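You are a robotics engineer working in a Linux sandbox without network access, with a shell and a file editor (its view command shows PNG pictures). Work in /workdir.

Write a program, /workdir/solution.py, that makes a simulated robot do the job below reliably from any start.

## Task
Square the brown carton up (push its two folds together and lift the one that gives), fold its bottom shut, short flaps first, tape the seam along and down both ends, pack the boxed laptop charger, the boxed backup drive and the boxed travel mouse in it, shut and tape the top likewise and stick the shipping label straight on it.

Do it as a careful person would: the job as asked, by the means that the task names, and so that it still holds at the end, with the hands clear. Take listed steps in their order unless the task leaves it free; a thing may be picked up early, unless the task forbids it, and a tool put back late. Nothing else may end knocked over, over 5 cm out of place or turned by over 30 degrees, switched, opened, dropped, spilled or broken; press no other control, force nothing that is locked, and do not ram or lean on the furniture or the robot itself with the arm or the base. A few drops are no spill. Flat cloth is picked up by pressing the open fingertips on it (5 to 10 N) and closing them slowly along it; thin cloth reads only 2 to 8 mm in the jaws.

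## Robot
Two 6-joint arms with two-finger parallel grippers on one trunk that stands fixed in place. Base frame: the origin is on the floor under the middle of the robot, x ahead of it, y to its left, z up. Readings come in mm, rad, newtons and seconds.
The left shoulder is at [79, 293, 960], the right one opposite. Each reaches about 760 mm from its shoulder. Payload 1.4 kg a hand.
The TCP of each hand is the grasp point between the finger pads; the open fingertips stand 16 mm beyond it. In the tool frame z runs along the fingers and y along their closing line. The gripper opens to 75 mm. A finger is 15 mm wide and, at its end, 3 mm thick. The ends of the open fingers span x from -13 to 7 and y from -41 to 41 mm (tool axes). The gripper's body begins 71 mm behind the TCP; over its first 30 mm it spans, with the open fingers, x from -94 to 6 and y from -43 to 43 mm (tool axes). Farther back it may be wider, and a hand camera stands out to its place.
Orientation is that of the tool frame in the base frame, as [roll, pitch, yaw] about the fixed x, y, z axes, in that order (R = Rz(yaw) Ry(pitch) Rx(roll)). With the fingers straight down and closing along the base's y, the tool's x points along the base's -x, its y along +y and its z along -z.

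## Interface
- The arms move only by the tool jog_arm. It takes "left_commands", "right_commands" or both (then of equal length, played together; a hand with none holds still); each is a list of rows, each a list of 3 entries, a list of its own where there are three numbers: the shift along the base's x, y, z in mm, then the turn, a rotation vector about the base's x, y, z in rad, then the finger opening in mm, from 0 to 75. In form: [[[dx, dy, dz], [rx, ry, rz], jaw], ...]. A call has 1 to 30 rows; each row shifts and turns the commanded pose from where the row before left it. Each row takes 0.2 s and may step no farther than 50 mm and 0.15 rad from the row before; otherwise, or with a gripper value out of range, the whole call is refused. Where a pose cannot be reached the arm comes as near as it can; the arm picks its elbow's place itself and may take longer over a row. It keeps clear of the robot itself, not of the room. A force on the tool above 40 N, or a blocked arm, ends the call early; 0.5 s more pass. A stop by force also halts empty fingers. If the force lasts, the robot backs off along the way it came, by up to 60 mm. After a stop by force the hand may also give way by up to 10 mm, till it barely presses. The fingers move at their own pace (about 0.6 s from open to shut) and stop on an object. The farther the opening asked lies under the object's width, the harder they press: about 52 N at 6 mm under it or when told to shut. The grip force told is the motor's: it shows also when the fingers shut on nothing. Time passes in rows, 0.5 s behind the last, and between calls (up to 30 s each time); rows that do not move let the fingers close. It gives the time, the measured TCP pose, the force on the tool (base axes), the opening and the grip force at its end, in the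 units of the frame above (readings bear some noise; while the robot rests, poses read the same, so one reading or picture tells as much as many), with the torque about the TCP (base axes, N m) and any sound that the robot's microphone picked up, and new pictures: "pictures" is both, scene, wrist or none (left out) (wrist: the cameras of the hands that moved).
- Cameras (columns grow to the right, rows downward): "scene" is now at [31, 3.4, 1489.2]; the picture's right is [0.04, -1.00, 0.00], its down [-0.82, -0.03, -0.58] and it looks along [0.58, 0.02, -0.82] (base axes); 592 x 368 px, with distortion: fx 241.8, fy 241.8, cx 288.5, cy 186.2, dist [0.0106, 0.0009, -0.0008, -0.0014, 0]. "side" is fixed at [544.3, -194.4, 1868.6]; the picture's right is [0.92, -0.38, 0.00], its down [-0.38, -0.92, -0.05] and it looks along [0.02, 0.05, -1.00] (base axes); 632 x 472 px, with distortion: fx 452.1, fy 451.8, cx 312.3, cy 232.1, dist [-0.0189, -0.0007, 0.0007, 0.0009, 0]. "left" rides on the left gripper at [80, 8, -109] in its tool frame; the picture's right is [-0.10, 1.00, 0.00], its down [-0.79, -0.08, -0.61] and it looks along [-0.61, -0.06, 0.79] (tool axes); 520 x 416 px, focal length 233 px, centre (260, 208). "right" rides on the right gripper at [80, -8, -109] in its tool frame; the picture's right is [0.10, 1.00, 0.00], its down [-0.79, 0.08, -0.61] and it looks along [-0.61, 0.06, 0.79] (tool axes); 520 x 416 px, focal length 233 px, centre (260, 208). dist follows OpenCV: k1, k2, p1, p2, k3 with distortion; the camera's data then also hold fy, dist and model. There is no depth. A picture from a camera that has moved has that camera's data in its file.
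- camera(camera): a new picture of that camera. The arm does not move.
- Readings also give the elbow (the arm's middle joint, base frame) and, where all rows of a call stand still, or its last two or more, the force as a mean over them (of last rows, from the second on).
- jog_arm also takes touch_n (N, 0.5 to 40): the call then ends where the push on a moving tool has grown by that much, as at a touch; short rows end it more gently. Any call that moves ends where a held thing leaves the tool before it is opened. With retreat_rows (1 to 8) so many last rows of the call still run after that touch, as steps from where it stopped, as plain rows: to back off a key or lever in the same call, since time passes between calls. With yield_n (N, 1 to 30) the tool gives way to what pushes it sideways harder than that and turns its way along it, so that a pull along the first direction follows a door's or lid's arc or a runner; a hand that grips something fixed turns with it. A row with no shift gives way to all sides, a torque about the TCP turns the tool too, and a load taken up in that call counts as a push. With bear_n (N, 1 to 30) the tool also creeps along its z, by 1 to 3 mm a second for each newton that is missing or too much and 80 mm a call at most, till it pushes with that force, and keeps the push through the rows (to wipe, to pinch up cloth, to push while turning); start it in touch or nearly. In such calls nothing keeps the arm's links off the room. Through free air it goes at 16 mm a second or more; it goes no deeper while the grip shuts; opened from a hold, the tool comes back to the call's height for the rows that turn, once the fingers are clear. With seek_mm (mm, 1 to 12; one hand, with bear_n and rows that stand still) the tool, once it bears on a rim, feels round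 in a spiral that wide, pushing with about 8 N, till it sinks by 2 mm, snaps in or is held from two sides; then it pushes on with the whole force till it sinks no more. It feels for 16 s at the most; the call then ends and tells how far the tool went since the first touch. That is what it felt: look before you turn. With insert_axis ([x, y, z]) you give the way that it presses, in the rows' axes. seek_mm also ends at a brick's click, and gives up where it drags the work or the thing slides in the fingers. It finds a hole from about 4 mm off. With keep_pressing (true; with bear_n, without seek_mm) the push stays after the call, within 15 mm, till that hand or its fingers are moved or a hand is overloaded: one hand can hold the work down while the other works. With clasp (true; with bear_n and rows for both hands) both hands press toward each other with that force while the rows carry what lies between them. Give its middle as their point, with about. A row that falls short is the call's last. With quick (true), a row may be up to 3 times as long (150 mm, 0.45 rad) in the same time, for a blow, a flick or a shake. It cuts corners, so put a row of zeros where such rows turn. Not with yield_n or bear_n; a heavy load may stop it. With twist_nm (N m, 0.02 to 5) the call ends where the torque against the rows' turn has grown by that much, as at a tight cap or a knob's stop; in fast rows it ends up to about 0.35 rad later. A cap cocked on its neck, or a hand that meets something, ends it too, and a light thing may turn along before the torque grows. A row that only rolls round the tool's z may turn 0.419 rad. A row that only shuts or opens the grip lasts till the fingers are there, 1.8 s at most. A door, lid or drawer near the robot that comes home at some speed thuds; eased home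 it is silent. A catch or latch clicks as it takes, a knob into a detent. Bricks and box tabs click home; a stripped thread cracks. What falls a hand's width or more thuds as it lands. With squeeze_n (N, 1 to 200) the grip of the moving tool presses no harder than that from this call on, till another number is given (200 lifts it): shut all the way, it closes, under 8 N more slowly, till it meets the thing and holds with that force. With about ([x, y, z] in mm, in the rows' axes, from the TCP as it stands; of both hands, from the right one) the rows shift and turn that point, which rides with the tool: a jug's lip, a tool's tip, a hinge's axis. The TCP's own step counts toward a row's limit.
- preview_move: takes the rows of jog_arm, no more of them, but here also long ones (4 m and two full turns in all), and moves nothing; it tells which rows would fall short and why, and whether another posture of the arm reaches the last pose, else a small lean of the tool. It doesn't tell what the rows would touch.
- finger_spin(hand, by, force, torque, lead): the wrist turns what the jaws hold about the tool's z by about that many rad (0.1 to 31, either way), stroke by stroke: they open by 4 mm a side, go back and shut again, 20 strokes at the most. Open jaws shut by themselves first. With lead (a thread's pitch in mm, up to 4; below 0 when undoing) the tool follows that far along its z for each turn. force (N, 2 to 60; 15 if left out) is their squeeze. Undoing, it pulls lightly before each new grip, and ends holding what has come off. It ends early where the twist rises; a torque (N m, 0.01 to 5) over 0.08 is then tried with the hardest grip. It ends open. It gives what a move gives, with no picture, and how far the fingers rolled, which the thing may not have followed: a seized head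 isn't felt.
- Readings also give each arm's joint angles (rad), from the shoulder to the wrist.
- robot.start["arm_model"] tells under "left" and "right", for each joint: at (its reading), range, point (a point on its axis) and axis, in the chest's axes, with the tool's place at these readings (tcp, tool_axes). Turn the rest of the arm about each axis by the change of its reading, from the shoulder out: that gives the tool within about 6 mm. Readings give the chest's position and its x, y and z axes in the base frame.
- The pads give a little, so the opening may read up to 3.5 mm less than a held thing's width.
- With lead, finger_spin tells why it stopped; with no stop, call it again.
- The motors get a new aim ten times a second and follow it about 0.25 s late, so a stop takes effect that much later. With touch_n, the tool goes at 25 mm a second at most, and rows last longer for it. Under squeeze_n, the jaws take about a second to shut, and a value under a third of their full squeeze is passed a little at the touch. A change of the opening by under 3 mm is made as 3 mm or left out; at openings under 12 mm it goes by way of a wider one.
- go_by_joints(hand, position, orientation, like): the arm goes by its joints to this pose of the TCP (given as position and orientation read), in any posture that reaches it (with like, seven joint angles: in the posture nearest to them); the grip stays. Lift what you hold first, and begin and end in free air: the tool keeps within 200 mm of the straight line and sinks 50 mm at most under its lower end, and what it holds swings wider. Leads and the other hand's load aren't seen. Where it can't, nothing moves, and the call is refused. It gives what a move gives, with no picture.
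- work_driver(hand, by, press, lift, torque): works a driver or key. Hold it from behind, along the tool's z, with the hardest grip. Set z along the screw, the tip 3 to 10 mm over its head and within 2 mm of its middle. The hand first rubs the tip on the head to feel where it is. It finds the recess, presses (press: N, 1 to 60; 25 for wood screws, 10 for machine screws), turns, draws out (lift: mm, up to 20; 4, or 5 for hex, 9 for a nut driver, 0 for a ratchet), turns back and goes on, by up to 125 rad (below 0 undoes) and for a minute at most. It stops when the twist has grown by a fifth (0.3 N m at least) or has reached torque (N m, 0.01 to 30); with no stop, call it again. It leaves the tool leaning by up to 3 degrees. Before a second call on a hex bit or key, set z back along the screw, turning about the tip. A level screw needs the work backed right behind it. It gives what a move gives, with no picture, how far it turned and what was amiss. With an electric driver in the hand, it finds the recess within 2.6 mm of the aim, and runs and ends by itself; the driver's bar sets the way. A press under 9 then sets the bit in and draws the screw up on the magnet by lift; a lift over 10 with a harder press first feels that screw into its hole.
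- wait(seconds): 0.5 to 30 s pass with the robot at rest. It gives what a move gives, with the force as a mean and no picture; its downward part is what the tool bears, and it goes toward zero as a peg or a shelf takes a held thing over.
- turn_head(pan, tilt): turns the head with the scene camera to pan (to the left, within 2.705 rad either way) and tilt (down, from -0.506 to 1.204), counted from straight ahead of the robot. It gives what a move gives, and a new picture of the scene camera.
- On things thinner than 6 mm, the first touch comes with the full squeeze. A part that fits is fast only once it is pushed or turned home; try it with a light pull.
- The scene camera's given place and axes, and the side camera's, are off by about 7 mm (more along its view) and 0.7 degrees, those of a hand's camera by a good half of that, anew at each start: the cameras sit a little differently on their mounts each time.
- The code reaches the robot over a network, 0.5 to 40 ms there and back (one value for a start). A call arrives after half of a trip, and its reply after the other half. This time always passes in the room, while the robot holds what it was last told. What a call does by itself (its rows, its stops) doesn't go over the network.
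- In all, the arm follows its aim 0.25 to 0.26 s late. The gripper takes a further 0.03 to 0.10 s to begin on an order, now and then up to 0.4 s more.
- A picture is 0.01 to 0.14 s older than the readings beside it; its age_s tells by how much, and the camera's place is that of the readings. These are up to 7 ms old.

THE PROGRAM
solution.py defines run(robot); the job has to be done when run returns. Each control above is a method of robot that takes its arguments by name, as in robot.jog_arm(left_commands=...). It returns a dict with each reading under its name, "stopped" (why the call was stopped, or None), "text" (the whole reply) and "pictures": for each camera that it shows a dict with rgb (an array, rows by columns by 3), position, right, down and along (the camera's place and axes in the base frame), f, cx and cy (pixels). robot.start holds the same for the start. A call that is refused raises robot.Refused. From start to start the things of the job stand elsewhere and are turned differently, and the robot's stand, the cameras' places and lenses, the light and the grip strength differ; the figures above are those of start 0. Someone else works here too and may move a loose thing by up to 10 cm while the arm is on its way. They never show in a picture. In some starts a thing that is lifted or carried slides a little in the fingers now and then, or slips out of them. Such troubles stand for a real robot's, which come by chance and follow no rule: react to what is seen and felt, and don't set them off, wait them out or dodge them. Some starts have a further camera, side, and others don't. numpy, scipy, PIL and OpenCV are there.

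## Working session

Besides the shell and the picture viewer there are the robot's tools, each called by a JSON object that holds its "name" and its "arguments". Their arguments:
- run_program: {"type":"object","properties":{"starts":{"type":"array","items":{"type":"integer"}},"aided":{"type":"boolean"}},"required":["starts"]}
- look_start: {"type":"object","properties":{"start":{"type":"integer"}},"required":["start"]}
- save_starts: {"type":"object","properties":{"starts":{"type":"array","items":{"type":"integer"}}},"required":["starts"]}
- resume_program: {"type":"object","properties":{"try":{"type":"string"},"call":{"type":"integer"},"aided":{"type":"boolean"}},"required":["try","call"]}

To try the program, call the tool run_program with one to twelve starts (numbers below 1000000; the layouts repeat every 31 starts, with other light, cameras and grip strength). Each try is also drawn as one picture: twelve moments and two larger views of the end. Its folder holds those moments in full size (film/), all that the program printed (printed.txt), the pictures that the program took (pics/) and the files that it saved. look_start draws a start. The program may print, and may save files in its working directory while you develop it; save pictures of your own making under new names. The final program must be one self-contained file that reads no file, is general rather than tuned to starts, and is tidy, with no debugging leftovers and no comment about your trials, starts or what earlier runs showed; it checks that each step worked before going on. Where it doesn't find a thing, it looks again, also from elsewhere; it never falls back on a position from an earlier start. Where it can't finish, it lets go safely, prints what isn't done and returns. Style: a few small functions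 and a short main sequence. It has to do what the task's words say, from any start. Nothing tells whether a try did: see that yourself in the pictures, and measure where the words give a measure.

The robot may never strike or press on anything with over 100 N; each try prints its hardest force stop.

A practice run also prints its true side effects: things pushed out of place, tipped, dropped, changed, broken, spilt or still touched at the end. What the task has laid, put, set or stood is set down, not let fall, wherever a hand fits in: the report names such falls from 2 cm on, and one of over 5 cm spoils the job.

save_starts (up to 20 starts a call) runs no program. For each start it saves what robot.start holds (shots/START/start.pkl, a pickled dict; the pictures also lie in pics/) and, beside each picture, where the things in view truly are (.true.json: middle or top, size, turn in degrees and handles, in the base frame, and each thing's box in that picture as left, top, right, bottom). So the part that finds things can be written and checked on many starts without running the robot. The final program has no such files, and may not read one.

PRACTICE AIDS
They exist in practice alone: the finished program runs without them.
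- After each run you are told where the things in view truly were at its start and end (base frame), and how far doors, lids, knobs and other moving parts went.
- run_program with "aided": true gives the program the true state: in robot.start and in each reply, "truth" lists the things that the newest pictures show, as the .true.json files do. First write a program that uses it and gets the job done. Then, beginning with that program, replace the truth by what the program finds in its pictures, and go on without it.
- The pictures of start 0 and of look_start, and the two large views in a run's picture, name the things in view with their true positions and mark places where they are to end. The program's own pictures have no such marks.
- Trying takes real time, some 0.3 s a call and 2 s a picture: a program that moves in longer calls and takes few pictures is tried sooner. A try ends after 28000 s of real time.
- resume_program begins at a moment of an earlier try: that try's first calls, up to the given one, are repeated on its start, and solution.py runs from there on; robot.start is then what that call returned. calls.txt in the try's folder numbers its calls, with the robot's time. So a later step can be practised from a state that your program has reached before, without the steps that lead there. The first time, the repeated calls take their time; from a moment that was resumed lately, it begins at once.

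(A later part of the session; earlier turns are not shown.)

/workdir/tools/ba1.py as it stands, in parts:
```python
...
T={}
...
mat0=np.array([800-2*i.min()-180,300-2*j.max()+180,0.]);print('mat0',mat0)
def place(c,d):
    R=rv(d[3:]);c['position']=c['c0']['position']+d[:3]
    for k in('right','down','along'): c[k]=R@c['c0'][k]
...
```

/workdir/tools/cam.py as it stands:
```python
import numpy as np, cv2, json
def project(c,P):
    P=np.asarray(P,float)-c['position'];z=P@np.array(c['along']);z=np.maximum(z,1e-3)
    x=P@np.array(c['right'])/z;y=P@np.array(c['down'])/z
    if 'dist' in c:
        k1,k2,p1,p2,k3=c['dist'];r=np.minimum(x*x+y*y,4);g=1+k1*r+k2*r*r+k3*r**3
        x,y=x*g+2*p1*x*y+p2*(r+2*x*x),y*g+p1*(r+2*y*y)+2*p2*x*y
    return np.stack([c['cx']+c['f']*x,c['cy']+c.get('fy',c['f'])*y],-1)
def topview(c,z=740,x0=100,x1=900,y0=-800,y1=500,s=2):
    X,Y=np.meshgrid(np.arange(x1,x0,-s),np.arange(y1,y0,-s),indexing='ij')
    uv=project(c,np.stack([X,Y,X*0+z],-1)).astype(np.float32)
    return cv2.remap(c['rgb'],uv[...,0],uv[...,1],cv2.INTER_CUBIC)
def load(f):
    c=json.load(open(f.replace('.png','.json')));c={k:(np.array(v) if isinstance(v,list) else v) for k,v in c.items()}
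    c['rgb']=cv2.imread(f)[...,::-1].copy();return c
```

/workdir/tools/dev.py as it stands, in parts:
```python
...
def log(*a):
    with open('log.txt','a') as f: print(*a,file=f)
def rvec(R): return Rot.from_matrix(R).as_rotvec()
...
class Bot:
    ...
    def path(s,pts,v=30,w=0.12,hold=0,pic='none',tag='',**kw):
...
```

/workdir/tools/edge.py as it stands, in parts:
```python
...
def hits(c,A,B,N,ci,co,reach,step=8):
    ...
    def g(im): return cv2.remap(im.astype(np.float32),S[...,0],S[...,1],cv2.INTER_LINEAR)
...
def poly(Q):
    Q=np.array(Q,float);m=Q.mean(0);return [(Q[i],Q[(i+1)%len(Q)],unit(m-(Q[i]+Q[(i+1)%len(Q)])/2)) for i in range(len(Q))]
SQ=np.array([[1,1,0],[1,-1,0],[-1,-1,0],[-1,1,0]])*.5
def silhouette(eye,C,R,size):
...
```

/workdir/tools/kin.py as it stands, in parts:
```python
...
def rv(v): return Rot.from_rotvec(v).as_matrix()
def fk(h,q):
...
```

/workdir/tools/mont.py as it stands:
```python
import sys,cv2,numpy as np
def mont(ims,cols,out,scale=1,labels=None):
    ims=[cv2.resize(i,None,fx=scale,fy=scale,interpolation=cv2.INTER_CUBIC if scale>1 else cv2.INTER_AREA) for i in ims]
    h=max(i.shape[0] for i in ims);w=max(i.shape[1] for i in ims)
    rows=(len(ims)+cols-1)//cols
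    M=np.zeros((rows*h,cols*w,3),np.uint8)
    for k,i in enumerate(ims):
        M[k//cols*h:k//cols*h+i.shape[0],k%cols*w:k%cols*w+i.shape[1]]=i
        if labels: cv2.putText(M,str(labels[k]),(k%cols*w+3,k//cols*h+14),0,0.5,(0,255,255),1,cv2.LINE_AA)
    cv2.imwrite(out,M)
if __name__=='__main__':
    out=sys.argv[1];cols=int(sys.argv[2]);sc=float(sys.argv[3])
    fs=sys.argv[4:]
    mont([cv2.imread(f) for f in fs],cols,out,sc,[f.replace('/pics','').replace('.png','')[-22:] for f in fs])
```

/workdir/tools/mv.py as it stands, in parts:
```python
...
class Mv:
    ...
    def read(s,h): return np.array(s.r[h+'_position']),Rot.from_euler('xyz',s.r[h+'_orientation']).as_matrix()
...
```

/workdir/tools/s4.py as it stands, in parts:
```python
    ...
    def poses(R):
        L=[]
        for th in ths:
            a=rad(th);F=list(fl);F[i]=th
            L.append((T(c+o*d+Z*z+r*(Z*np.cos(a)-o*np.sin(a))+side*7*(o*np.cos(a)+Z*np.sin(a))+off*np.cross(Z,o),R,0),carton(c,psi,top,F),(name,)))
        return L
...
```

```bash
cd /workdir/tools; cat > /tmp/a.py <<'E'
import sys;sys.path.insert(0,'/workdir/tools')
from edge import *
import json
r='/workdir/runs/030_start1/pics/'
OFF={'left':([1.15,-.8,1.06,-2.58,1.63,3.36],[6.3,1.5,-7.4],[.09,.05,-.13]),'right':([-.27,.64,-.06,-2.22,-1.39,-.12],[-.76,-1.08,-6.8],[-.11,-.34,.03])}
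ims=[]
for f,h,C in(('017_right.png','right',[452,-101]),('021_left.png','left',[452,-115])):
    c=load(r+f);s=1 if h=='left' else -1
    M=np.array([[-.1*s,1,0],[-.79,-.08*s,-.61],[-.61,-.06*s,.79]]).T;U,_,V=np.linalg.svd(M);M=U@V
    R=np.c_[c['right'],c['down'],c['along']]@M.T;U,_,V=np.linalg.svd(R);R=U@V;p=c['position']-R@[80,8*s,-109]
    q,_=ik(h,p,R);P,R2,_=fk(h,q+np.radians(OFF[h][0]));print(h,'read tip',p+R@[-3,0,16],'cal',P[-1]+R2@[-3,0,16])
    c['position']=P[-1]+R2@(np.array([80,8*s,-109])+OFF[h][1]);K=R2@rv(np.radians(OFF[h][2]))@M;c['right'],c['down'],c['along']=K.T
    im=cv2.resize(c['rgb'][:,:,::-1],None,fx=2,fy=2,interpolation=cv2.INTER_CUBIC).copy()
    def line(A,B,col): cv2.polylines(im,[((project(c,np.linspace(A,B,10))+.5)*2*16-8).astype(np.int32)],False,col,1,cv2.LINE_AA,4)
    x,y=C
    for yy,z in((y+105,747),(y-255,752.2),(y-45,752.2)):line([x-121,yy,z],[x+121,yy,z],(255,0,0))
    for xx in(-121.5,-45.5,45.5,121.5): line([x+xx,y-45,752.2],[x+xx,y-255,752.2],(255,0,0))
    for xx in(-117.5,-41.5,41.5,117.5): line([x+xx,y-45,752.2],[x+xx,y+105,747],(255,0,0))
    line(P[-1]+R2@[7,-3,16],P[-1]+R2@[7,3,16],(0,0,255))
    ims.append(im[40:540,250:900] if h=='right' else im[40:540,100:750])
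cv2.imwrite('/workdir/v/g.png',np.hstack(ims))
E
python3 /tmp/a.py
```

```text
right read tip [ 439.73 -352.    743.53] cal [ 447.86 -351.62  738.03]
left read tip [449.    -3.05 741.73] cal [452.13 -12.99 742.88]
```

View /workdir/v/g.png

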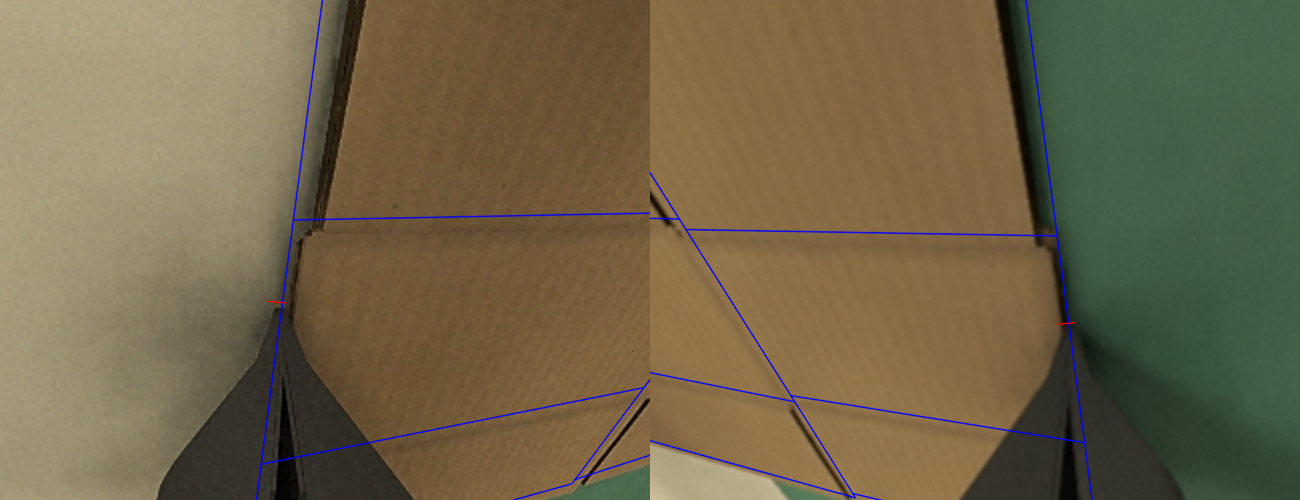

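```bash
cd /workdir/tools; python3 - <<'E'
import pickle
d=pickle.load(open('../runs/009_start1/data.pkl','rb'))
h,r=d[3]
print(h,[k for k in r if k not in('text',)])
for t in r['truth']: print({k:v for k,v in t.items() if k in('name','box','boxes','size','picture','in')}, [k for k in t])
print(r['text'][:1500])
E
```

```text
left ['stopped', 'time', 'left_position', 'left_orientation', 'left_contact_force', 'left_mean force', 'left_ft_torque', 'left_finger_gap', 'left_gripper_force', 'left_joint angles', 'left_elbow', 'right_position', 'right_orientation', 'right_contact_force', 'right_mean force', 'right_ft_torque', 'right_finger_gap', 'right_gripper_force', 'right_joint angles', 'right_elbow', "left joints allow a turn about the tool's z of", 'chest position', 'chest axes', 'head pan, tilt', 'hardest press of base, trunk or arm so far', 'stops so far', 'truth', 'pictures']
{'name': 'brown carton', 'size': [210.0, 91.0, 4.0]} ['name', 'centre', 'size', 'yaw', 'tilt', 'foot_top_z']
{'name': 'boxed laptop charger', 'size': [120.0, 55.0, 34.0]} ['name', 'centre', 'size', 'yaw', 'tilt', 'foot_top_z']
{'name': 'brown carton inside', 'size': [198.0, 138.0]} ['name', 'top', 'size', 'yaw']
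{'name': 'boxed backup drive', 'size': [100.0, 52.0, 24.0]} ['name', 'centre', 'size', 'yaw', 'tilt', 'foot_top_z']
{'name': 'boxed travel mouse', 'size': [95.0, 56.0, 36.0]} ['name', 'centre', 'size', 'yaw', 'tilt', 'foot_top_z']
{'name': 'shipping label', 'size': [76.0, 114.0, 0.0]} ['name', 'centre', 'size', 'yaw', 'tilt', 'foot_top_z']
{'name': 'brown carton left wall'} ['name', 'centre', 'moves', 'axis', 'pivot', 'now', 'shut_open']
{'name': 'brown carton left bottom flap'} ['name', 'centre', 'handles', 'moves', 'axis', 'pivot', 'now', 'shut_open']
{'name': 'brown carton left top flap'} ['name', 'centre', 'handles', 'moves', 'axis', 'pivot', 'now', 'shut_open']
{'name': 'brown carton front bottom flap'} ['name', 'centre', 'handles', 'moves', 'axis', 'pivot', 'now', 'shut_open']
{'name': 'label feeder', 'size': [120.0, 118.0, 75.0]} ['name', 'centre', 'size', 'yaw', 'tilt', 'foot_top_z']
{'name': 'brown carton front top flap'} ['name', 'centre', 'handles', 'moves', 'axis', 'pivot', 'now', 'shut_open']
{'name': 'red tape gun', 'size': [307.0, 125.0, 58.0]} ['name', 'centre', 'size', 'yaw', 'tilt', 'foot_top_z', 'handles']
{'name': 'brown carton back bottom flap'} ['name', 'centre', 'handles', 'moves', 'axis', 'pivot', 'now', 'shut_open']
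{'name': 'brown carton back wall'} ['name', 'centre', 'moves', 'axis', 'pivot', 'now', 'shut_open']
{'name': 'brown carton back top flap'} ['name', 'centre', 'handles', 'moves', 'axis', 'pivot', 'now', 'shut_open']
time: 13.0
left_position: [436.4, 64.5, 929.4]
left_orientation: [2.972, 0.124, 0.864]
left_contact_force: [-1.3, 1.1, -0.5]
left_mean force: [-1.32, 0.28, -0.63]
left_ft_torque: [-0.04, 0.0, 0.0]
left_finger_gap: 75.1
left_gripper_force: 0.1
left_joint angles: [0.606, 0.515, 0.0, 1.374, 1.096, 1.431, -1.651]
left_elbow: [183.0, 215.1, 1190.0]
right_position: [254.2, -494.3, 979.2]
right_orientation: [-3.134, 0.004, 2.777]
right_contact_force: [1.3, -0.4, 0.3]
right_mean force: [0.24, -0.76, 0.47]
right_ft_torque: [0.0, -0.01, 0.03]
right_finger_gap: 75.1
right_gripper_force: 0.0
right_joint angles: [-0.726, 0.159, 0.0, 1.656, 1.321, 1.576, -0.36]
right_elbow: [105.9, -341.0, 1221.1]
left joints allow a turn about the tool's z of: [0.349, -3.84]
chest position: [0.0, 0.0, 959.8]
chest axes: [[1.0, 0.0, 0.0], [0.0, 1.0, 0.0], [0.0, 0.0, 1.0]]
head pan, tilt: [0.068, 1.105]
hardest press of base, trunk or arm so far: 43 N
stops so far: 1
```

```bash
cd /workdir/tools; cat > /tmp/a.py <<'E'
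import sys;sys.path.insert(0,'/workdir/tools')
from edge import *
d=pickle.load(open('/workdir/runs/009_start1/data.pkl','rb'))
cv2.imwrite('/workdir/v/g.png',np.vstack([np.hstack([d[i][1]['pictures'][d[i][0]]['rgb'][:300,:,::-1] for i in r]) for r in((2,5,9),(16,20,25))]))
E
python3 /tmp/a.py
```

```text
(no output)
```

View /workdir/v/g.png

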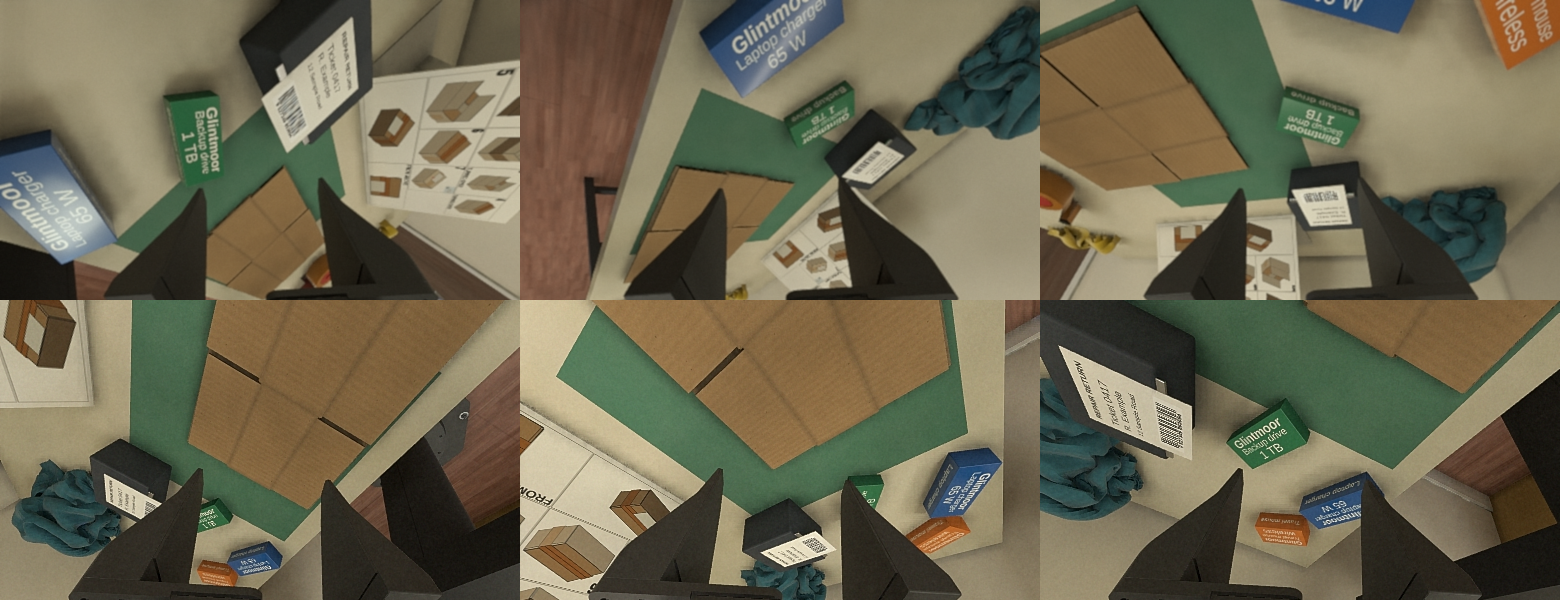

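```bash
cd /workdir/tools; cat > ba4.py <<'E'
import os
exec(open('/workdir/tools/ba1.py').read().split('def collect')[0]);exec('def grav'+open('/workdir/tools/ba2.py').read().split('def grav')[1].split('def jointmodel')[0])
OBJ=[('boxed laptop charger','blue'),('boxed backup drive','drive'),('boxed travel mouse','orange'),('brown carton',0),('shipping label',0),('mat',0)]
T['mat']=dict(centre=[mat0[0],mat0[1],740],yaw=0)
NO=7
def opose(k,x):
    t=T[OBJ[k][0]];o=x[NO*k:NO*k+NO];return np.array(t['centre'])+o[:3],rv([0,0,np.radians(t['yaw'])+o[3]])*(1+o[4:7])
def collect(c,x,reach):
    c['H']=[]
    for k,(n,col) in enumerate(OBJ):
        C,R=opose(k,x);t=T[n];Ri=np.linalg.inv(R)
        if col: H=[hits(c,A,B,N,col,'ground',reach) for A,B,N in silhouette(c['position'],C,R,t['size'])]
        elif n=='mat': H=[hits(c,A,B,N,'mat','table',reach) for A,B,N in poly(SQ*360@R.T+C)]
        elif k==4: H=[hits(c,A,B,N,'white','dark',reach) for A,B,N in poly(SQ*t['size']@R.T+C)]
        else: H=[hits(c,C+R@a,C+R@b,R@N,'card','ground',reach) for a,b,N in[([49,121.5,10.5],[250,121.5,10.5],[0,-1,0]),([49,-121.5,10.5],[250,-121.5,10.5],[0,1,0]),([251,-121,10.5],[251,-48,10.5],[-1,0,0]),([251,48,10.5],[251,121,10.5],[-1,0,0]),([-101,-117,5.5],[-101,-48,5.5],[1,0,0]),([-101,48,5.5],[-101,117,5.5],[1,0,0])] if (Ri@(c['position']-C)-a)@N>0]
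        H=np.vstack(H+[np.zeros((0,7))]);H[:,:3]=(H[:,:3]-C)@Ri.T;c['H'].append(H)
    c['HH']=np.vstack(c['H'])
def resid(c,O): return ((project(c,np.vstack([H[:,:3]@R.T+C for H,(C,R) in zip(c['H'],O)]))-c['HH'][:,3:5])*c['HH'][:,5:]).sum(1)
NX=NO*6
so=np.r_[[.3,.3,.3,.005,.01,.02,.04]*3,2,.3,.5,.005,.01,.01,1e-9,.5,.5,.5,.005,.01,.01,1e-9,30,30,.3,.1,.01,.01,1e-9]
# stage 1: rigid model then free pose per view
def jm(c,y):
    P0,R0,_=fk(c['h'],c['q']);P,R,_=fk(c['h'],c['q']+y[:6]);dR=R@R0.T
    return np.r_[P[-1]+dR@(c['c0']['position']-P0[-1])+R@y[6:9]-c['c0']['position'],rvec(rv(R@y[9:12])@dR)]
sa=np.r_[[.04]*6,[4]*3,[.007]*3];n=len(views)
sig=np.r_[so,[7]*3,[.012]*3,sa,sa];x=sig*0;free=np.zeros((n,6))
def base(c,x): return x[NX:NX+6] if c['h']=='scene' else jm(c,x[NX+6:NX+18] if c['h']=='left' else x[NX+18:NX+30])
def f(x):
    O=[opose(k,x) for k in range(6)];out=[]
    for c in views:
        place(c,base(c,x))
        if 'H' in c: out.append(resid(c,O))
    return np.hstack(out) if out else 0
for reach in(25,12,6,5):
    f(x)
    for c in views: collect(c,x,reach)
    for it in range(2):
        r=f(x);J=np.array([(f(x+1e-3*sig*e)-r)/1e-3 for e in np.eye(len(x))]).T;w=1/(1+(r/(reach/4))**2)/10
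        x=x+sig*np.linalg.solve(J.T@(J*w[:,None])+np.eye(len(x)),-J.T@(w*r)-x/sig)
out=[];O=[opose(k,x) for k in range(6)];E6=np.diag([1e-2]*3+[1e-5]*3)
for c in views:
    d=base(c,x)
    def g(d,O=O): place(c,d);return resid(c,O)
    for it in range(4):
        if it==2: place(c,d);collect(c,x,3)
        r=g(d);J=np.array([(g(d+e)-r)/e.sum() for e in E6]).T;w=1/(1+(r/.7)**2);S=np.diag([.1]*3+[1e4]*3)
        d=d+np.linalg.solve(J.T@(J*w[:,None])+S,-J.T@(w*r)-S@(d-base(c,x)))
    r=g(d);J=np.array([(g(d+e)-r)/e.sum() for e in E6]).T
    Jo=np.array([(g(d,[opose(k,x+1e-3*sig*e) for k in range(6)])-r)/1e-3 for e in np.eye(len(x))[:NX]]).T
    f0=c['f'];c['f']=f0*1.001;jf=(g(d)-r)/.001;c['f']=f0
    out.append(dict({k:c.get(k) for k in('h','q','F','M','g','dir','c0','p','R')},d=d,r=r,J=J,Jo=Jo,jf=jf,obj=np.hstack([[k]*len(H) for k,H in enumerate(c['H'])])))
pickle.dump((out,x,so),open(run+'/lin.pkl','wb'));print(run,np.median(abs(np.hstack([o['r'] for o in out]))),[len(o['r']) for o in out])
E
for s in 1 3 6; do python3 ba4.py ../runs/009_start$s; done
cat > ba5.py <<'E'
import sys;sys.path.insert(0,'/workdir/tools')
from dev import *
import pickle
np.set_printoptions(precision=2,linewidth=200)
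def feats(c,terms):
    P,R,A=fk(c['h'],c['q']);F=[];S=[];N=[];I=np.eye(6)
    tr=(A*(np.cross(P[-1]-P[:6],c['F'])/1000+c['M'])).sum(1)
    def add(n,M,s): F.extend(M);S.extend(np.broadcast_to(s,len(M)));N.extend([n]*len(M))
    add('off',I,.04)
    if 'g' in terms: add('g',I*c['g'],[.005]*3+[.03]*3)
    if 's' in terms: add('s',I*np.tanh(c['g']/.05),.01)
    if 'r' in terms: add('r',I*tr,[.005]*3+[.02]*3)
    if 'd' in terms: add('d',I*c['dir'],.005)
    if 'c' in terms: add('c',[I[j]*(np.cross(Z,A[j])@R[:,k]) for j in(3,4,5) for k in range(3)],.02)
    if 'k' in terms: add('k',I*(c['q']-[0,.5,1.5,.5,1.57,0]),.02)
    if '1' in terms: add('sin',np.vstack([I*np.sin(c['q']),I*np.cos(c['q'])]),.02)
    if '2' in terms: add('sin2',np.vstack([I*np.sin(2*c['q']),I*np.cos(2*c['q'])]),.01)
    return np.array(F).T,np.array(S),N
def jm(c,dq,m):
    P0,R0,_=fk(c['h'],c['q']);P,R,A=fk(c['h'],c['q']+dq);dR=R@R0.T;pos=P[-1]+dR@(c['c0']['position']-P0[-1])+R@m[:3]
    return np.r_[pos-c['c0']['position'],rvec(rv(R@m[3:])@dR)],np.r_[np.cross(A,pos-P[:6]).T,A.T],np.block([[R,0*R],[0*R,R]])
def fit(s,terms,show=False):
    V,x0,so=pickle.load(open(f'/workdir/runs/009_start{s}/lin.pkl','rb'));NX=len(so)
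    _,S,N=feats(V[1],terms);sa=np.r_[S,[4]*3,[.007]*3,.01 if 'f' in terms else 1e-9,.3];na=len(sa)
    sig=np.r_[so,[7]*3,[.012]*3,sa,sa];x=sig*0;x[:NX]=x0[:NX]
    for it in range(8):
        H=np.eye(len(x));g=x/sig;rs=[];cost=g@g
        for c in V:
            J=np.zeros((len(c['r']),len(x)));J[:,:NX]=c['Jo']/so;r=c['r']+J[:,:NX]@(x[:NX]-x0[:NX])
            if c['h']=='scene': d=x[NX:NX+6];J[:,NX:NX+6]=c['J']
            else:
                i=NX+6+na*(c['h']=='right');y=x[i:i+na];F,_,_=feats(c,terms);d,Jq,Jm=jm(c,F@y[:-8],y[-8:-2])
                J[:,i:i+na]=np.c_[c['J']@Jq@F,c['J']@Jm,c['jf'],r*0+1];r=r+c['jf']*y[-2]+y[-1]
            r=r+c['J']@(d-c['d']);J*=sig;w=1/(1+(r/.6)**2)/1.;H+=J.T@(J*w[:,None]);g=g+J.T@(w*r);rs.append(r)
        x=x-sig*np.linalg.solve(H,g)
    r=np.hstack(rs)
    if show:
        print('  shapes',[(x[7*k+4:7*k+7]*z).round(1).tolist() for k,z in enumerate([[120,55,34],[100,52,24],[95,56,36],[352,243,0],[76,114,0],[360,360,0]])],'carton shift',x[21:24])
        for i in(NX+6,NX+6+na):
            y=x[i:i+na];print('  mount',y[-8:-5],np.degrees(y[-5:-2]),'f%',100*y[-2:-1],'bias',y[-1:])
            for n in dict.fromkeys(N): print('     ',n,np.degrees(y[:-8][np.array(N)==n]))
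    return np.median(abs(r))
if __name__=='__main__':
    for t in sys.argv[1].split(','): print(t,['%.3f'%fit(s,t,len(sys.argv)>2) for s in(1,3,6)])
E
python3 ba5.py -,f,g,gs,gr,gd,gk,g1,g2,gc,gf,gsrd,gsrdkcf
```

```text
mat0 [498. -80.   0.]
../runs/009_start1 0.19708295652574506 [245, 142, 153, 153, 133, 192, 208, 170, 142, 164, 189, 161, 145, 197, 202, 189, 190, 146, 200, 142, 205, 170, 165, 208, 224, 160, 173, 204, 183]
mat0 [502.   6.   0.]
../runs/009_start3 0.2036615208284982 [228, 111, 127, 140, 112, 154, 196, 172, 146, 170, 144, 163, 162, 193, 203, 166, 207, 137, 193, 151, 205, 159, 195, 199, 189, 155, 138, 201, 142]
mat0 [536. -30.   0.]
../runs/009_start6 0.14360804036084085 [233, 111, 160, 62, 105, 176, 187, 179, 165, 222, 171, 151, 191, 209, 191, 184, 130, 120, 209, 144, 162, 132, 178, 222, 193, 124, 127, 220, 152]
- ['0.610', '0.502', '0.415']
f ['0.608', '0.502', '0.414']
g ['0.363', '0.429', '0.327']
gs ['0.344', '0.418', '0.312']
gr ['0.313', '0.370', '0.283']
gd ['0.308', '0.378', '0.280']
gk ['0.340', '0.349', '0.271']
g1 ['0.321', '0.306', '0.258']
g2 ['0.314', '0.296', '0.243']
gc ['0.337', '0.344', '0.292']
gf ['0.354', '0.423', '0.327']
gsrd ['0.270', '0.311', '0.242']
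gsrdkcf ['0.236', '0.224', '0.187']
```

```bash
cd /workdir/tools; python3 ba5.py gr1,gr2,gd1,gd2,grk,grc,grd2,grds2,grds12; python3 ba5.py grd2 v
```

```text
gr1 ['0.266', '0.270', '0.213']
gr2 ['0.258', '0.258', '0.209']
gd1 ['0.280', '0.265', '0.213']
gd2 ['0.248', '0.256', '0.197']
grk ['0.284', '0.300', '0.250']
grc ['0.291', '0.324', '0.256']
grd2 ['0.208', '0.206', '0.169']
grds2 ['0.203', '0.201', '0.160']
grds12 ['0.200', '0.198', '0.156']
  shapes [[-0.8, -0.7, -0.5], [-1.0, -1.0, -0.4], [-0.7, -0.6, -1.0], [0.5, 0.9, 0.0], [1.2, 1.6, 0.0], [-2.4, -1.1, 0.0]] carton shift [1.02 0.27 0.4 ]
  mount [ 4.29  0.18 -4.45] [-0.14  0.4  -0.12] f% [-0.] bias [0.09]
      off [ 1.78 -5.19  2.7  -2.77  1.77  3.42]
      g [0.   0.32 0.01 0.65 0.75 2.66]
      r [ 0.93 -0.31 -0.13 -0.2  -0.11  1.19]
      d [ 0.06  0.06 -0.1  -0.15 -0.05 -0.13]
      sin2 [-0.53 -0.46 -0.2  -0.65  0.24  0.17 -0.56  0.51  0.24 -0.44  0.47 -0.04]
  mount [-4.82 -1.01 -6.48] [-0.05  0.09  0.04] f% [0.] bias [0.]
      off [-0.57 -1.12  3.82 -3.15 -1.29 -0.02]
      g [ 0.   -0.07 -0.2  -0.67 -0.75  1.32]
      r [ 0.06 -0.21 -0.06 -0.11  0.12 -0.24]
      d [-0.09 -0.08 -0.11  0.03 -0.09 -0.08]
      sin2 [ 0.52  0.78  0.64  0.05  0.27 -0.    0.08  0.04  0.04  0.94 -0.13 -0.04]
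  shapes [[-0.2, -1.4, -0.2], [-0.5, -1.1, -0.6], [-0.8, -0.1, -1.0], [0.8, -0.1, -0.0], [0.9, 1.5, 0.0], [-1.5, 0.4, 0.0]] carton shift [-0.58 -0.18 -0.19]
  mount [-4.12  2.54  1.1 ] [-0.22 -0.21 -0.04] f% [0.] bias [0.12]
      off [ 0.16  2.75 -2.28  2.27  0.34 -1.55]
      g [ 0.   -0.03 -0.01  0.03 -0.63 -1.25]
      r [ 0.17 -0.03  0.18  0.13  1.12 -1.14]
      d [ 0.08 -0.06 -0.01  0.01 -0.   -0.06]
      sin2 [-1.07 -0.17 -0.1   0.88  0.09 -0.28  0.37  0.06  0.03  0.03 -0.26  0.03]
  mount [1.6  0.25 1.77] [-0.48 -0.52 -0.07] f% [-0.] bias [0.03]
      off [-1.3  -1.09  1.37 -1.79 -2.18 -1.95]
      g [ 0.    0.01  0.02 -0.15 -0.97  0.86]
      r [ 0.53  0.45 -0.4   0.   -0.56 -0.44]
      d [-0.11 -0.01  0.04  0.21 -0.14 -0.22]
      sin2 [ 0.39  0.55  0.53  0.72  0.12  0.06  0.27  0.54  0.33  0.8  -0.42 -0.05]
  shapes [[-0.2, -0.5, -0.7], [-0.6, -0.6, -0.6], [-0.4, -0.6, -0.5], [1.9, 0.3, 0.0], [0.9, 0.5, 0.0], [-0.3, 0.3, 0.0]] carton shift [ 0.23 -0.09  0.19]
  mount [-0.3  -3.89 -2.27] [0.09 0.05 0.05] f% [0.] bias [-0.01]
      off [ 0.38  1.95 -1.33  1.89  1.97  1.36]
      g [ 0.   -0.03 -0.13  0.31  0.88  0.7 ]
      r [ 0.22  0.25 -0.14  0.24  0.32  0.83]
      d [-0.03 -0.08  0.06  0.12 -0.08 -0.05]
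      sin2 [-0.62  0.36 -0.1   1.05 -0.22 -0.02  0.33  0.32  0.27 -0.13 -0.23  0.11]
  mount [ 1.1   1.45 -2.6 ] [ 0.15 -0.14 -0.05] f% [-0.] bias [-0.1]
      off [-0.52 -0.34  0.71 -0.94 -0.67 -0.22]
      g [ 0.   -0.07  0.09 -0.25 -0.15 -0.79]
      r [ 0.09 -0.02 -0.44  0.48  0.58  0.15]
      d [-0.11  0.   -0.03  0.02 -0.15 -0.17]
      sin2 [ 0.51  0.59  0.28 -0.47 -0.07  0.06  0.25 -0.16 -0.2   0.65 -0.29 -0.01]
grd2 ['0.208', '0.206', '0.169']
```

```bash
cd /workdir/tools; python3 - <<'E'
s=open('ba5.py').read()
s=s.replace("    return np.array(F).T","    for k,n in zip('ABCDEF',(1.5,2.5,3,4,5,7)):\n        if k in terms: add('sin'+k,np.vstack([I*np.sin(n*c['q']),I*np.cos(n*c['q'])]),.01)\n    if 'u' in terms: add('u',I*np.tanh((c['g']+tr)/.1),.01)\n    if 't' in terms: add('t',I*(c['g']+tr),[.005]*3+[.02]*3)\n    return np.array(F).T")
open('ba5.py','w').write(s)
E
python3 ba5.py d1,dA,d2,dB,dC,dD,dE,rd1,rdA,rd2,rdB,rdC,rdD,td2,tdu2,td12,tdu12,tdus12C
```

```text
d1 ['0.284', '0.288', '0.226']
dA ['0.280', '0.285', '0.223']
d2 ['0.278', '0.279', '0.218']
dB ['0.263', '0.289', '0.214']
dC ['0.261', '0.300', '0.217']
dD ['0.273', '0.315', '0.236']
dE ['0.306', '0.300', '0.243']
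rd1 ['0.229', '0.213', '0.182']
rdA ['0.230', '0.210', '0.177']
rd2 ['0.234', '0.210', '0.170']
rdB ['0.231', '0.213', '0.167']
rdC ['0.235', '0.221', '0.172']
rdD ['0.251', '0.245', '0.192']
td2 ['0.226', '0.208', '0.179']
tdu2 ['0.218', '0.199', '0.166']
td12 ['0.213', '0.201', '0.165']
tdu12 ['0.208', '0.192', '0.159']
tdus12C ['0.202', '0.185', '0.155']
```

```bash
cd /workdir/tools; cat > /tmp/a.py <<'E'
import sys;sys.path.insert(0,'/workdir/tools')
import ba5;from ba5 import *
jm0=ba5.jm
def test(name,fx):
    def jm(c,dq,m):
        P,R,A=fk(c['h'],c['q']);tr=(A*(np.cross(P[-1]-P[:6],c['F'])/1000+c['M'])).sum(1)
        return jm0(c,dq+np.radians(fx(c['g'],tr,c['dir'])),m)
    ba5.jm=jm;print(name,['%.3f'%fit(s,'12') for s in(1,3,6)])
W=np.array([0,0,0,1,1,1.]);B=1-W
test('none',lambda g,r,d:0*g)
for c in(-.4,.4,.8): test('wrist g %g'%c,lambda g,r,d:c*W*g)
for c in(.1,): test('big g %g'%c,lambda g,r,d:c*B*g)
for c in(.05,.1): test('dir %g'%c,lambda g,r,d:-c*d)
for c in(.1,.2): test('tanh %g'%c,lambda g,r,d:c*np.tanh((g+r)/(.1+.4*B)))
for c in(.1,.3): test('r %g'%c,lambda g,r,d:c*r)
E
python3 /tmp/a.py
```

```text
none ['0.296', '0.307', '0.255']
wrist g -0.4 ['0.292', '0.309', '0.259']
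wrist g 0.4 ['0.302', '0.305', '0.251']
wrist g 0.8 ['0.309', '0.307', '0.250']
big g 0.1 ['0.295', '0.302', '0.251']
dir 0.05 ['0.281', '0.307', '0.230']
dir 0.1 ['0.287', '0.340', '0.225']
tanh 0.1 ['0.304', '0.311', '0.259']
tanh 0.2 ['0.313', '0.343', '0.268']
r 0.1 ['0.346', '0.330', '0.296']
r 0.3 ['0.441', '0.420', '0.412']
```

```bash
cd /workdir
python3 tools/mont.py v/g.png 3 0.85 shots/{22,4,13,17,27,8}/pics/*scene.png; cat tools/col.py | head -30; cat tools/lay.py | head -20
```

```text
import sys; sys.path.insert(0,'/workdir/tools')
from dev import *
from cam import *
import pickle,json,glob
np.set_printoptions(precision=2)
def truth(s):
    T={}
    for f in glob.glob(f'/workdir/shots/{s}/pics/*.true.json'):
        for t in json.load(open(f))['things']: T[t['name']]=t
    return T
if __name__=='__main__':
  rows={}
  for s in range(31):
    st=pickle.load(open(f'shots/{s}/start.pkl','rb'));T=truth(s)
    for cam in('side','scene'):
        c=st['pictures'][cam];tv=topview(c,x0=380,x1=700,y0=-600,y1=400,s=3).reshape(-1,3).astype(float)
        tv=tv[tv.min(1)>40];L=np.log(tv+1);br=L.mean(1)
        W=np.median(tv[(br>np.percentile(br,65))&(br<np.percentile(br,92))],0)
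        def samp(P):
            uv=project(c,P).round().astype(int);v=np.median(c['rgb'][uv[:,1].clip(0,c['rgb'].shape[0]-1),uv[:,0].clip(0,c['rgb'].shape[1]-1)],0)
            l=np.log((v+4)/(W+4));return np.array([l[0]-l[1],l[2]-l[1],l.mean()])
        g=np.array([[i,j,0] for i in np.linspace(-.4,.4,9) for j in np.linspace(-.4,.4,9)])
        for n in('boxed laptop charger','boxed backup drive','boxed travel mouse','brown carton inside'):
            t=T[n]
            if 'inside' in n: P=g*[200,150,0]@rv([0,0,np.radians(t['yaw'])]).T+np.r_[t['top'][:2],750]
            else: P=(g+[0,0,.5])*t['size']@rv([0,0,np.radians(t['yaw'])]).T+t['centre']
            rows.setdefault((cam,n),[]).append(samp(P))
        rows.setdefault((cam,'W'),[]).append(W)
  for k,v in rows.items(): print(k,*np.percentile(v,[0,15,50,85,100],axis=0).T)
import sys; sys.path.insert(0,'/workdir/tools')
from dev import *
from cam import *
import pickle,glob,json
def truth(s):
    T={}
    for f in glob.glob(f'/workdir/shots/{s}/pics/*.true.json'):
        j=json.load(open(f))
        for t in (j if isinstance(j,list) else j['things']): T[t['name']]=t
    return T
if __name__=='__main__':
  ims=[]
  for s in range(31):
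    st=pickle.load(open(f'/workdir/shots/{s}/start.pkl','rb'));T=truth(s)
    im=topview(st['pictures']['side'],x0=150,x1=900,y0=-750,y1=450,s=5)[...,::-1].copy()
    im=np.clip(im*(190/np.percentile(im,90)),0,255).astype(np.uint8)
    px=lambda P:np.round(np.c_[(450-P[:,1])/5,(900-P[:,0])/5]).astype(np.int32)
    for n,t in T.items():
        c=np.array(t.get('centre',[0,0,0]));R=rv([0,0,np.radians(t.get('yaw',0))]);Q=np.array([[1,1,0],[1,-1,0],[-1,-1,0],[-1,1,0]])*.5
        if n=='brown carton': cv2.polylines(im,[px((Q*[360,243,0]+[75,0,0])@R.T+c)],True,(0,0,255));cv2.circle(im,tuple(px((c+R@[255,0,0])[None])[0].tolist()),3,(0,0,255),-1)
```

View /workdir/v/g.png

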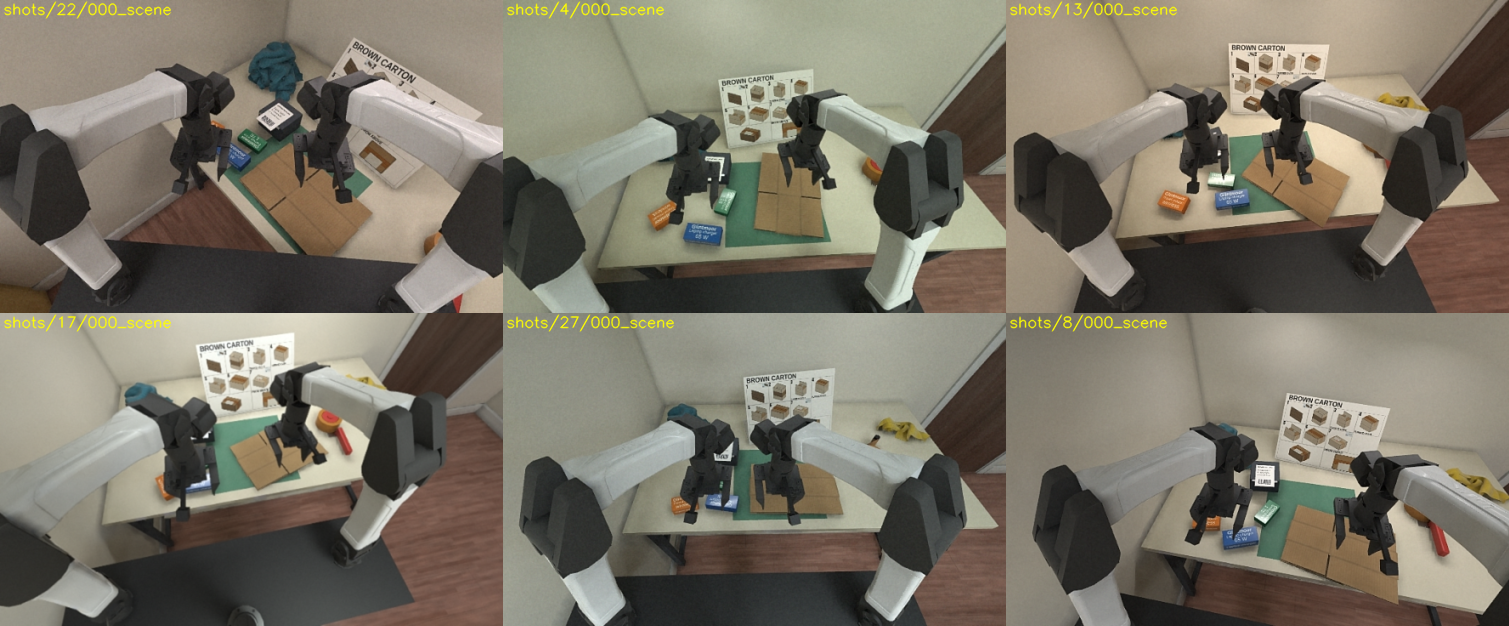

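```bash
cd /workdir/tools; cat > /tmp/a.py <<'E'
import sys;sys.path.insert(0,'/workdir/tools')
from edge import *
for s in(1,3,6):
  d=pickle.load(open(f'/workdir/runs/009_start{s}/data.pkl','rb'));o={}
  for h,r in d:
    c=r['pictures'][h];tv=topview(c,x0=380,x1=700,y0=-600,y1=400,s=5).reshape(-1,3).astype(float);tv=tv[tv.min(1)>40]
    br=tv.min(1);W=np.median(tv[(br>np.percentile(br,80))&(br<np.percentile(br,95))],0);o.setdefault(h,[]).append([np.log(W[0]/W[1]),np.log(W[2]/W[1]),W[1],c['rgb'].mean()])
  for h,v in o.items(): print(s,h,np.mean(v,0),np.std(v,0))
d=pickle.load(open(f'/workdir/runs/009_start1/data.pkl','rb'))
import glob
ims=[cv2.imread(f) for f in sorted(glob.glob('/workdir/runs/017_start1/pics/*right.png'))[:2]]+[cv2.imread(glob.glob('/workdir/runs/009_start3/pics/*scene.png')[-1])]
print([i.shape for i in ims]);cv2.imwrite('/workdir/v/g.png',np.hstack([cv2.resize(i,None,fx=416/i.shape[0],fy=416/i.shape[0]) for i in ims]))
E
python3 /tmp/a.py; cat kfit.py | head -20
```

```text
1 scene [  0.09  -0.21 178.   113.43] [0. 0. 0. 0.]
1 left [  0.07  -0.22 159.71  93.99] [0.   0.   7.31 7.76]
1 right [  0.07  -0.23 168.79  96.44] [ 0.    0.01  7.18 10.46]
3 scene [  0.02  -0.1  164.   106.69] [0. 0. 0. 0.]
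3 left [  0.06  -0.13 150.79  94.41] [0.01 0.01 7.22 6.26]
3 right [  0.08  -0.14 158.07  96.07] [ 0.01  0.01 11.47  9.78]
6 scene [ -0.01  -0.11 187.   124.03] [0. 0. 0. 0.]
6 left [  0.05  -0.15 199.86 130.03] [ 0.02  0.02 14.05 10.66]
6 right [  0.02  -0.1  199.86 127.06] [ 0.02  0.01 20.26 11.69]
[(416, 520, 3), (416, 520, 3), (368, 592, 3)]
import sys,glob; sys.path.insert(0,'/workdir/tools')
from dev import *
np.set_printoptions(precision=2)
d=np.vstack([np.loadtxt(f,ndmin=2) for r in sys.argv[1:] for f in glob.glob(f'/workdir/runs/{r}*/q.txt')])
T=[];E=[]
for r in d:
    h='left' if r[0] else 'right';P,R,A=fk(h,r[7:13])
    if margin(h,*(lambda x:(x[0][-1],x[1]))(fk(h,r[1:7])))[0]<0: continue
    T.append([A[j]@(np.cross((P[-1]-P[j])/1000,r[13:16])+r[16:19]) for j in range(6)]);E.append(r[7:13]-r[1:7])
T=np.array(T);E=np.array(E)
for j in range(6):
    k=np.polyfit(E[:,j],T[:,j],1);print(j,k,np.std(T[:,j]-np.polyval(k,E[:,j])).round(2),np.ptp(T[:,j]).round(2))
if len(T)<40:
  for t,e in zip(T,E): print(t,np.degrees(e))
```

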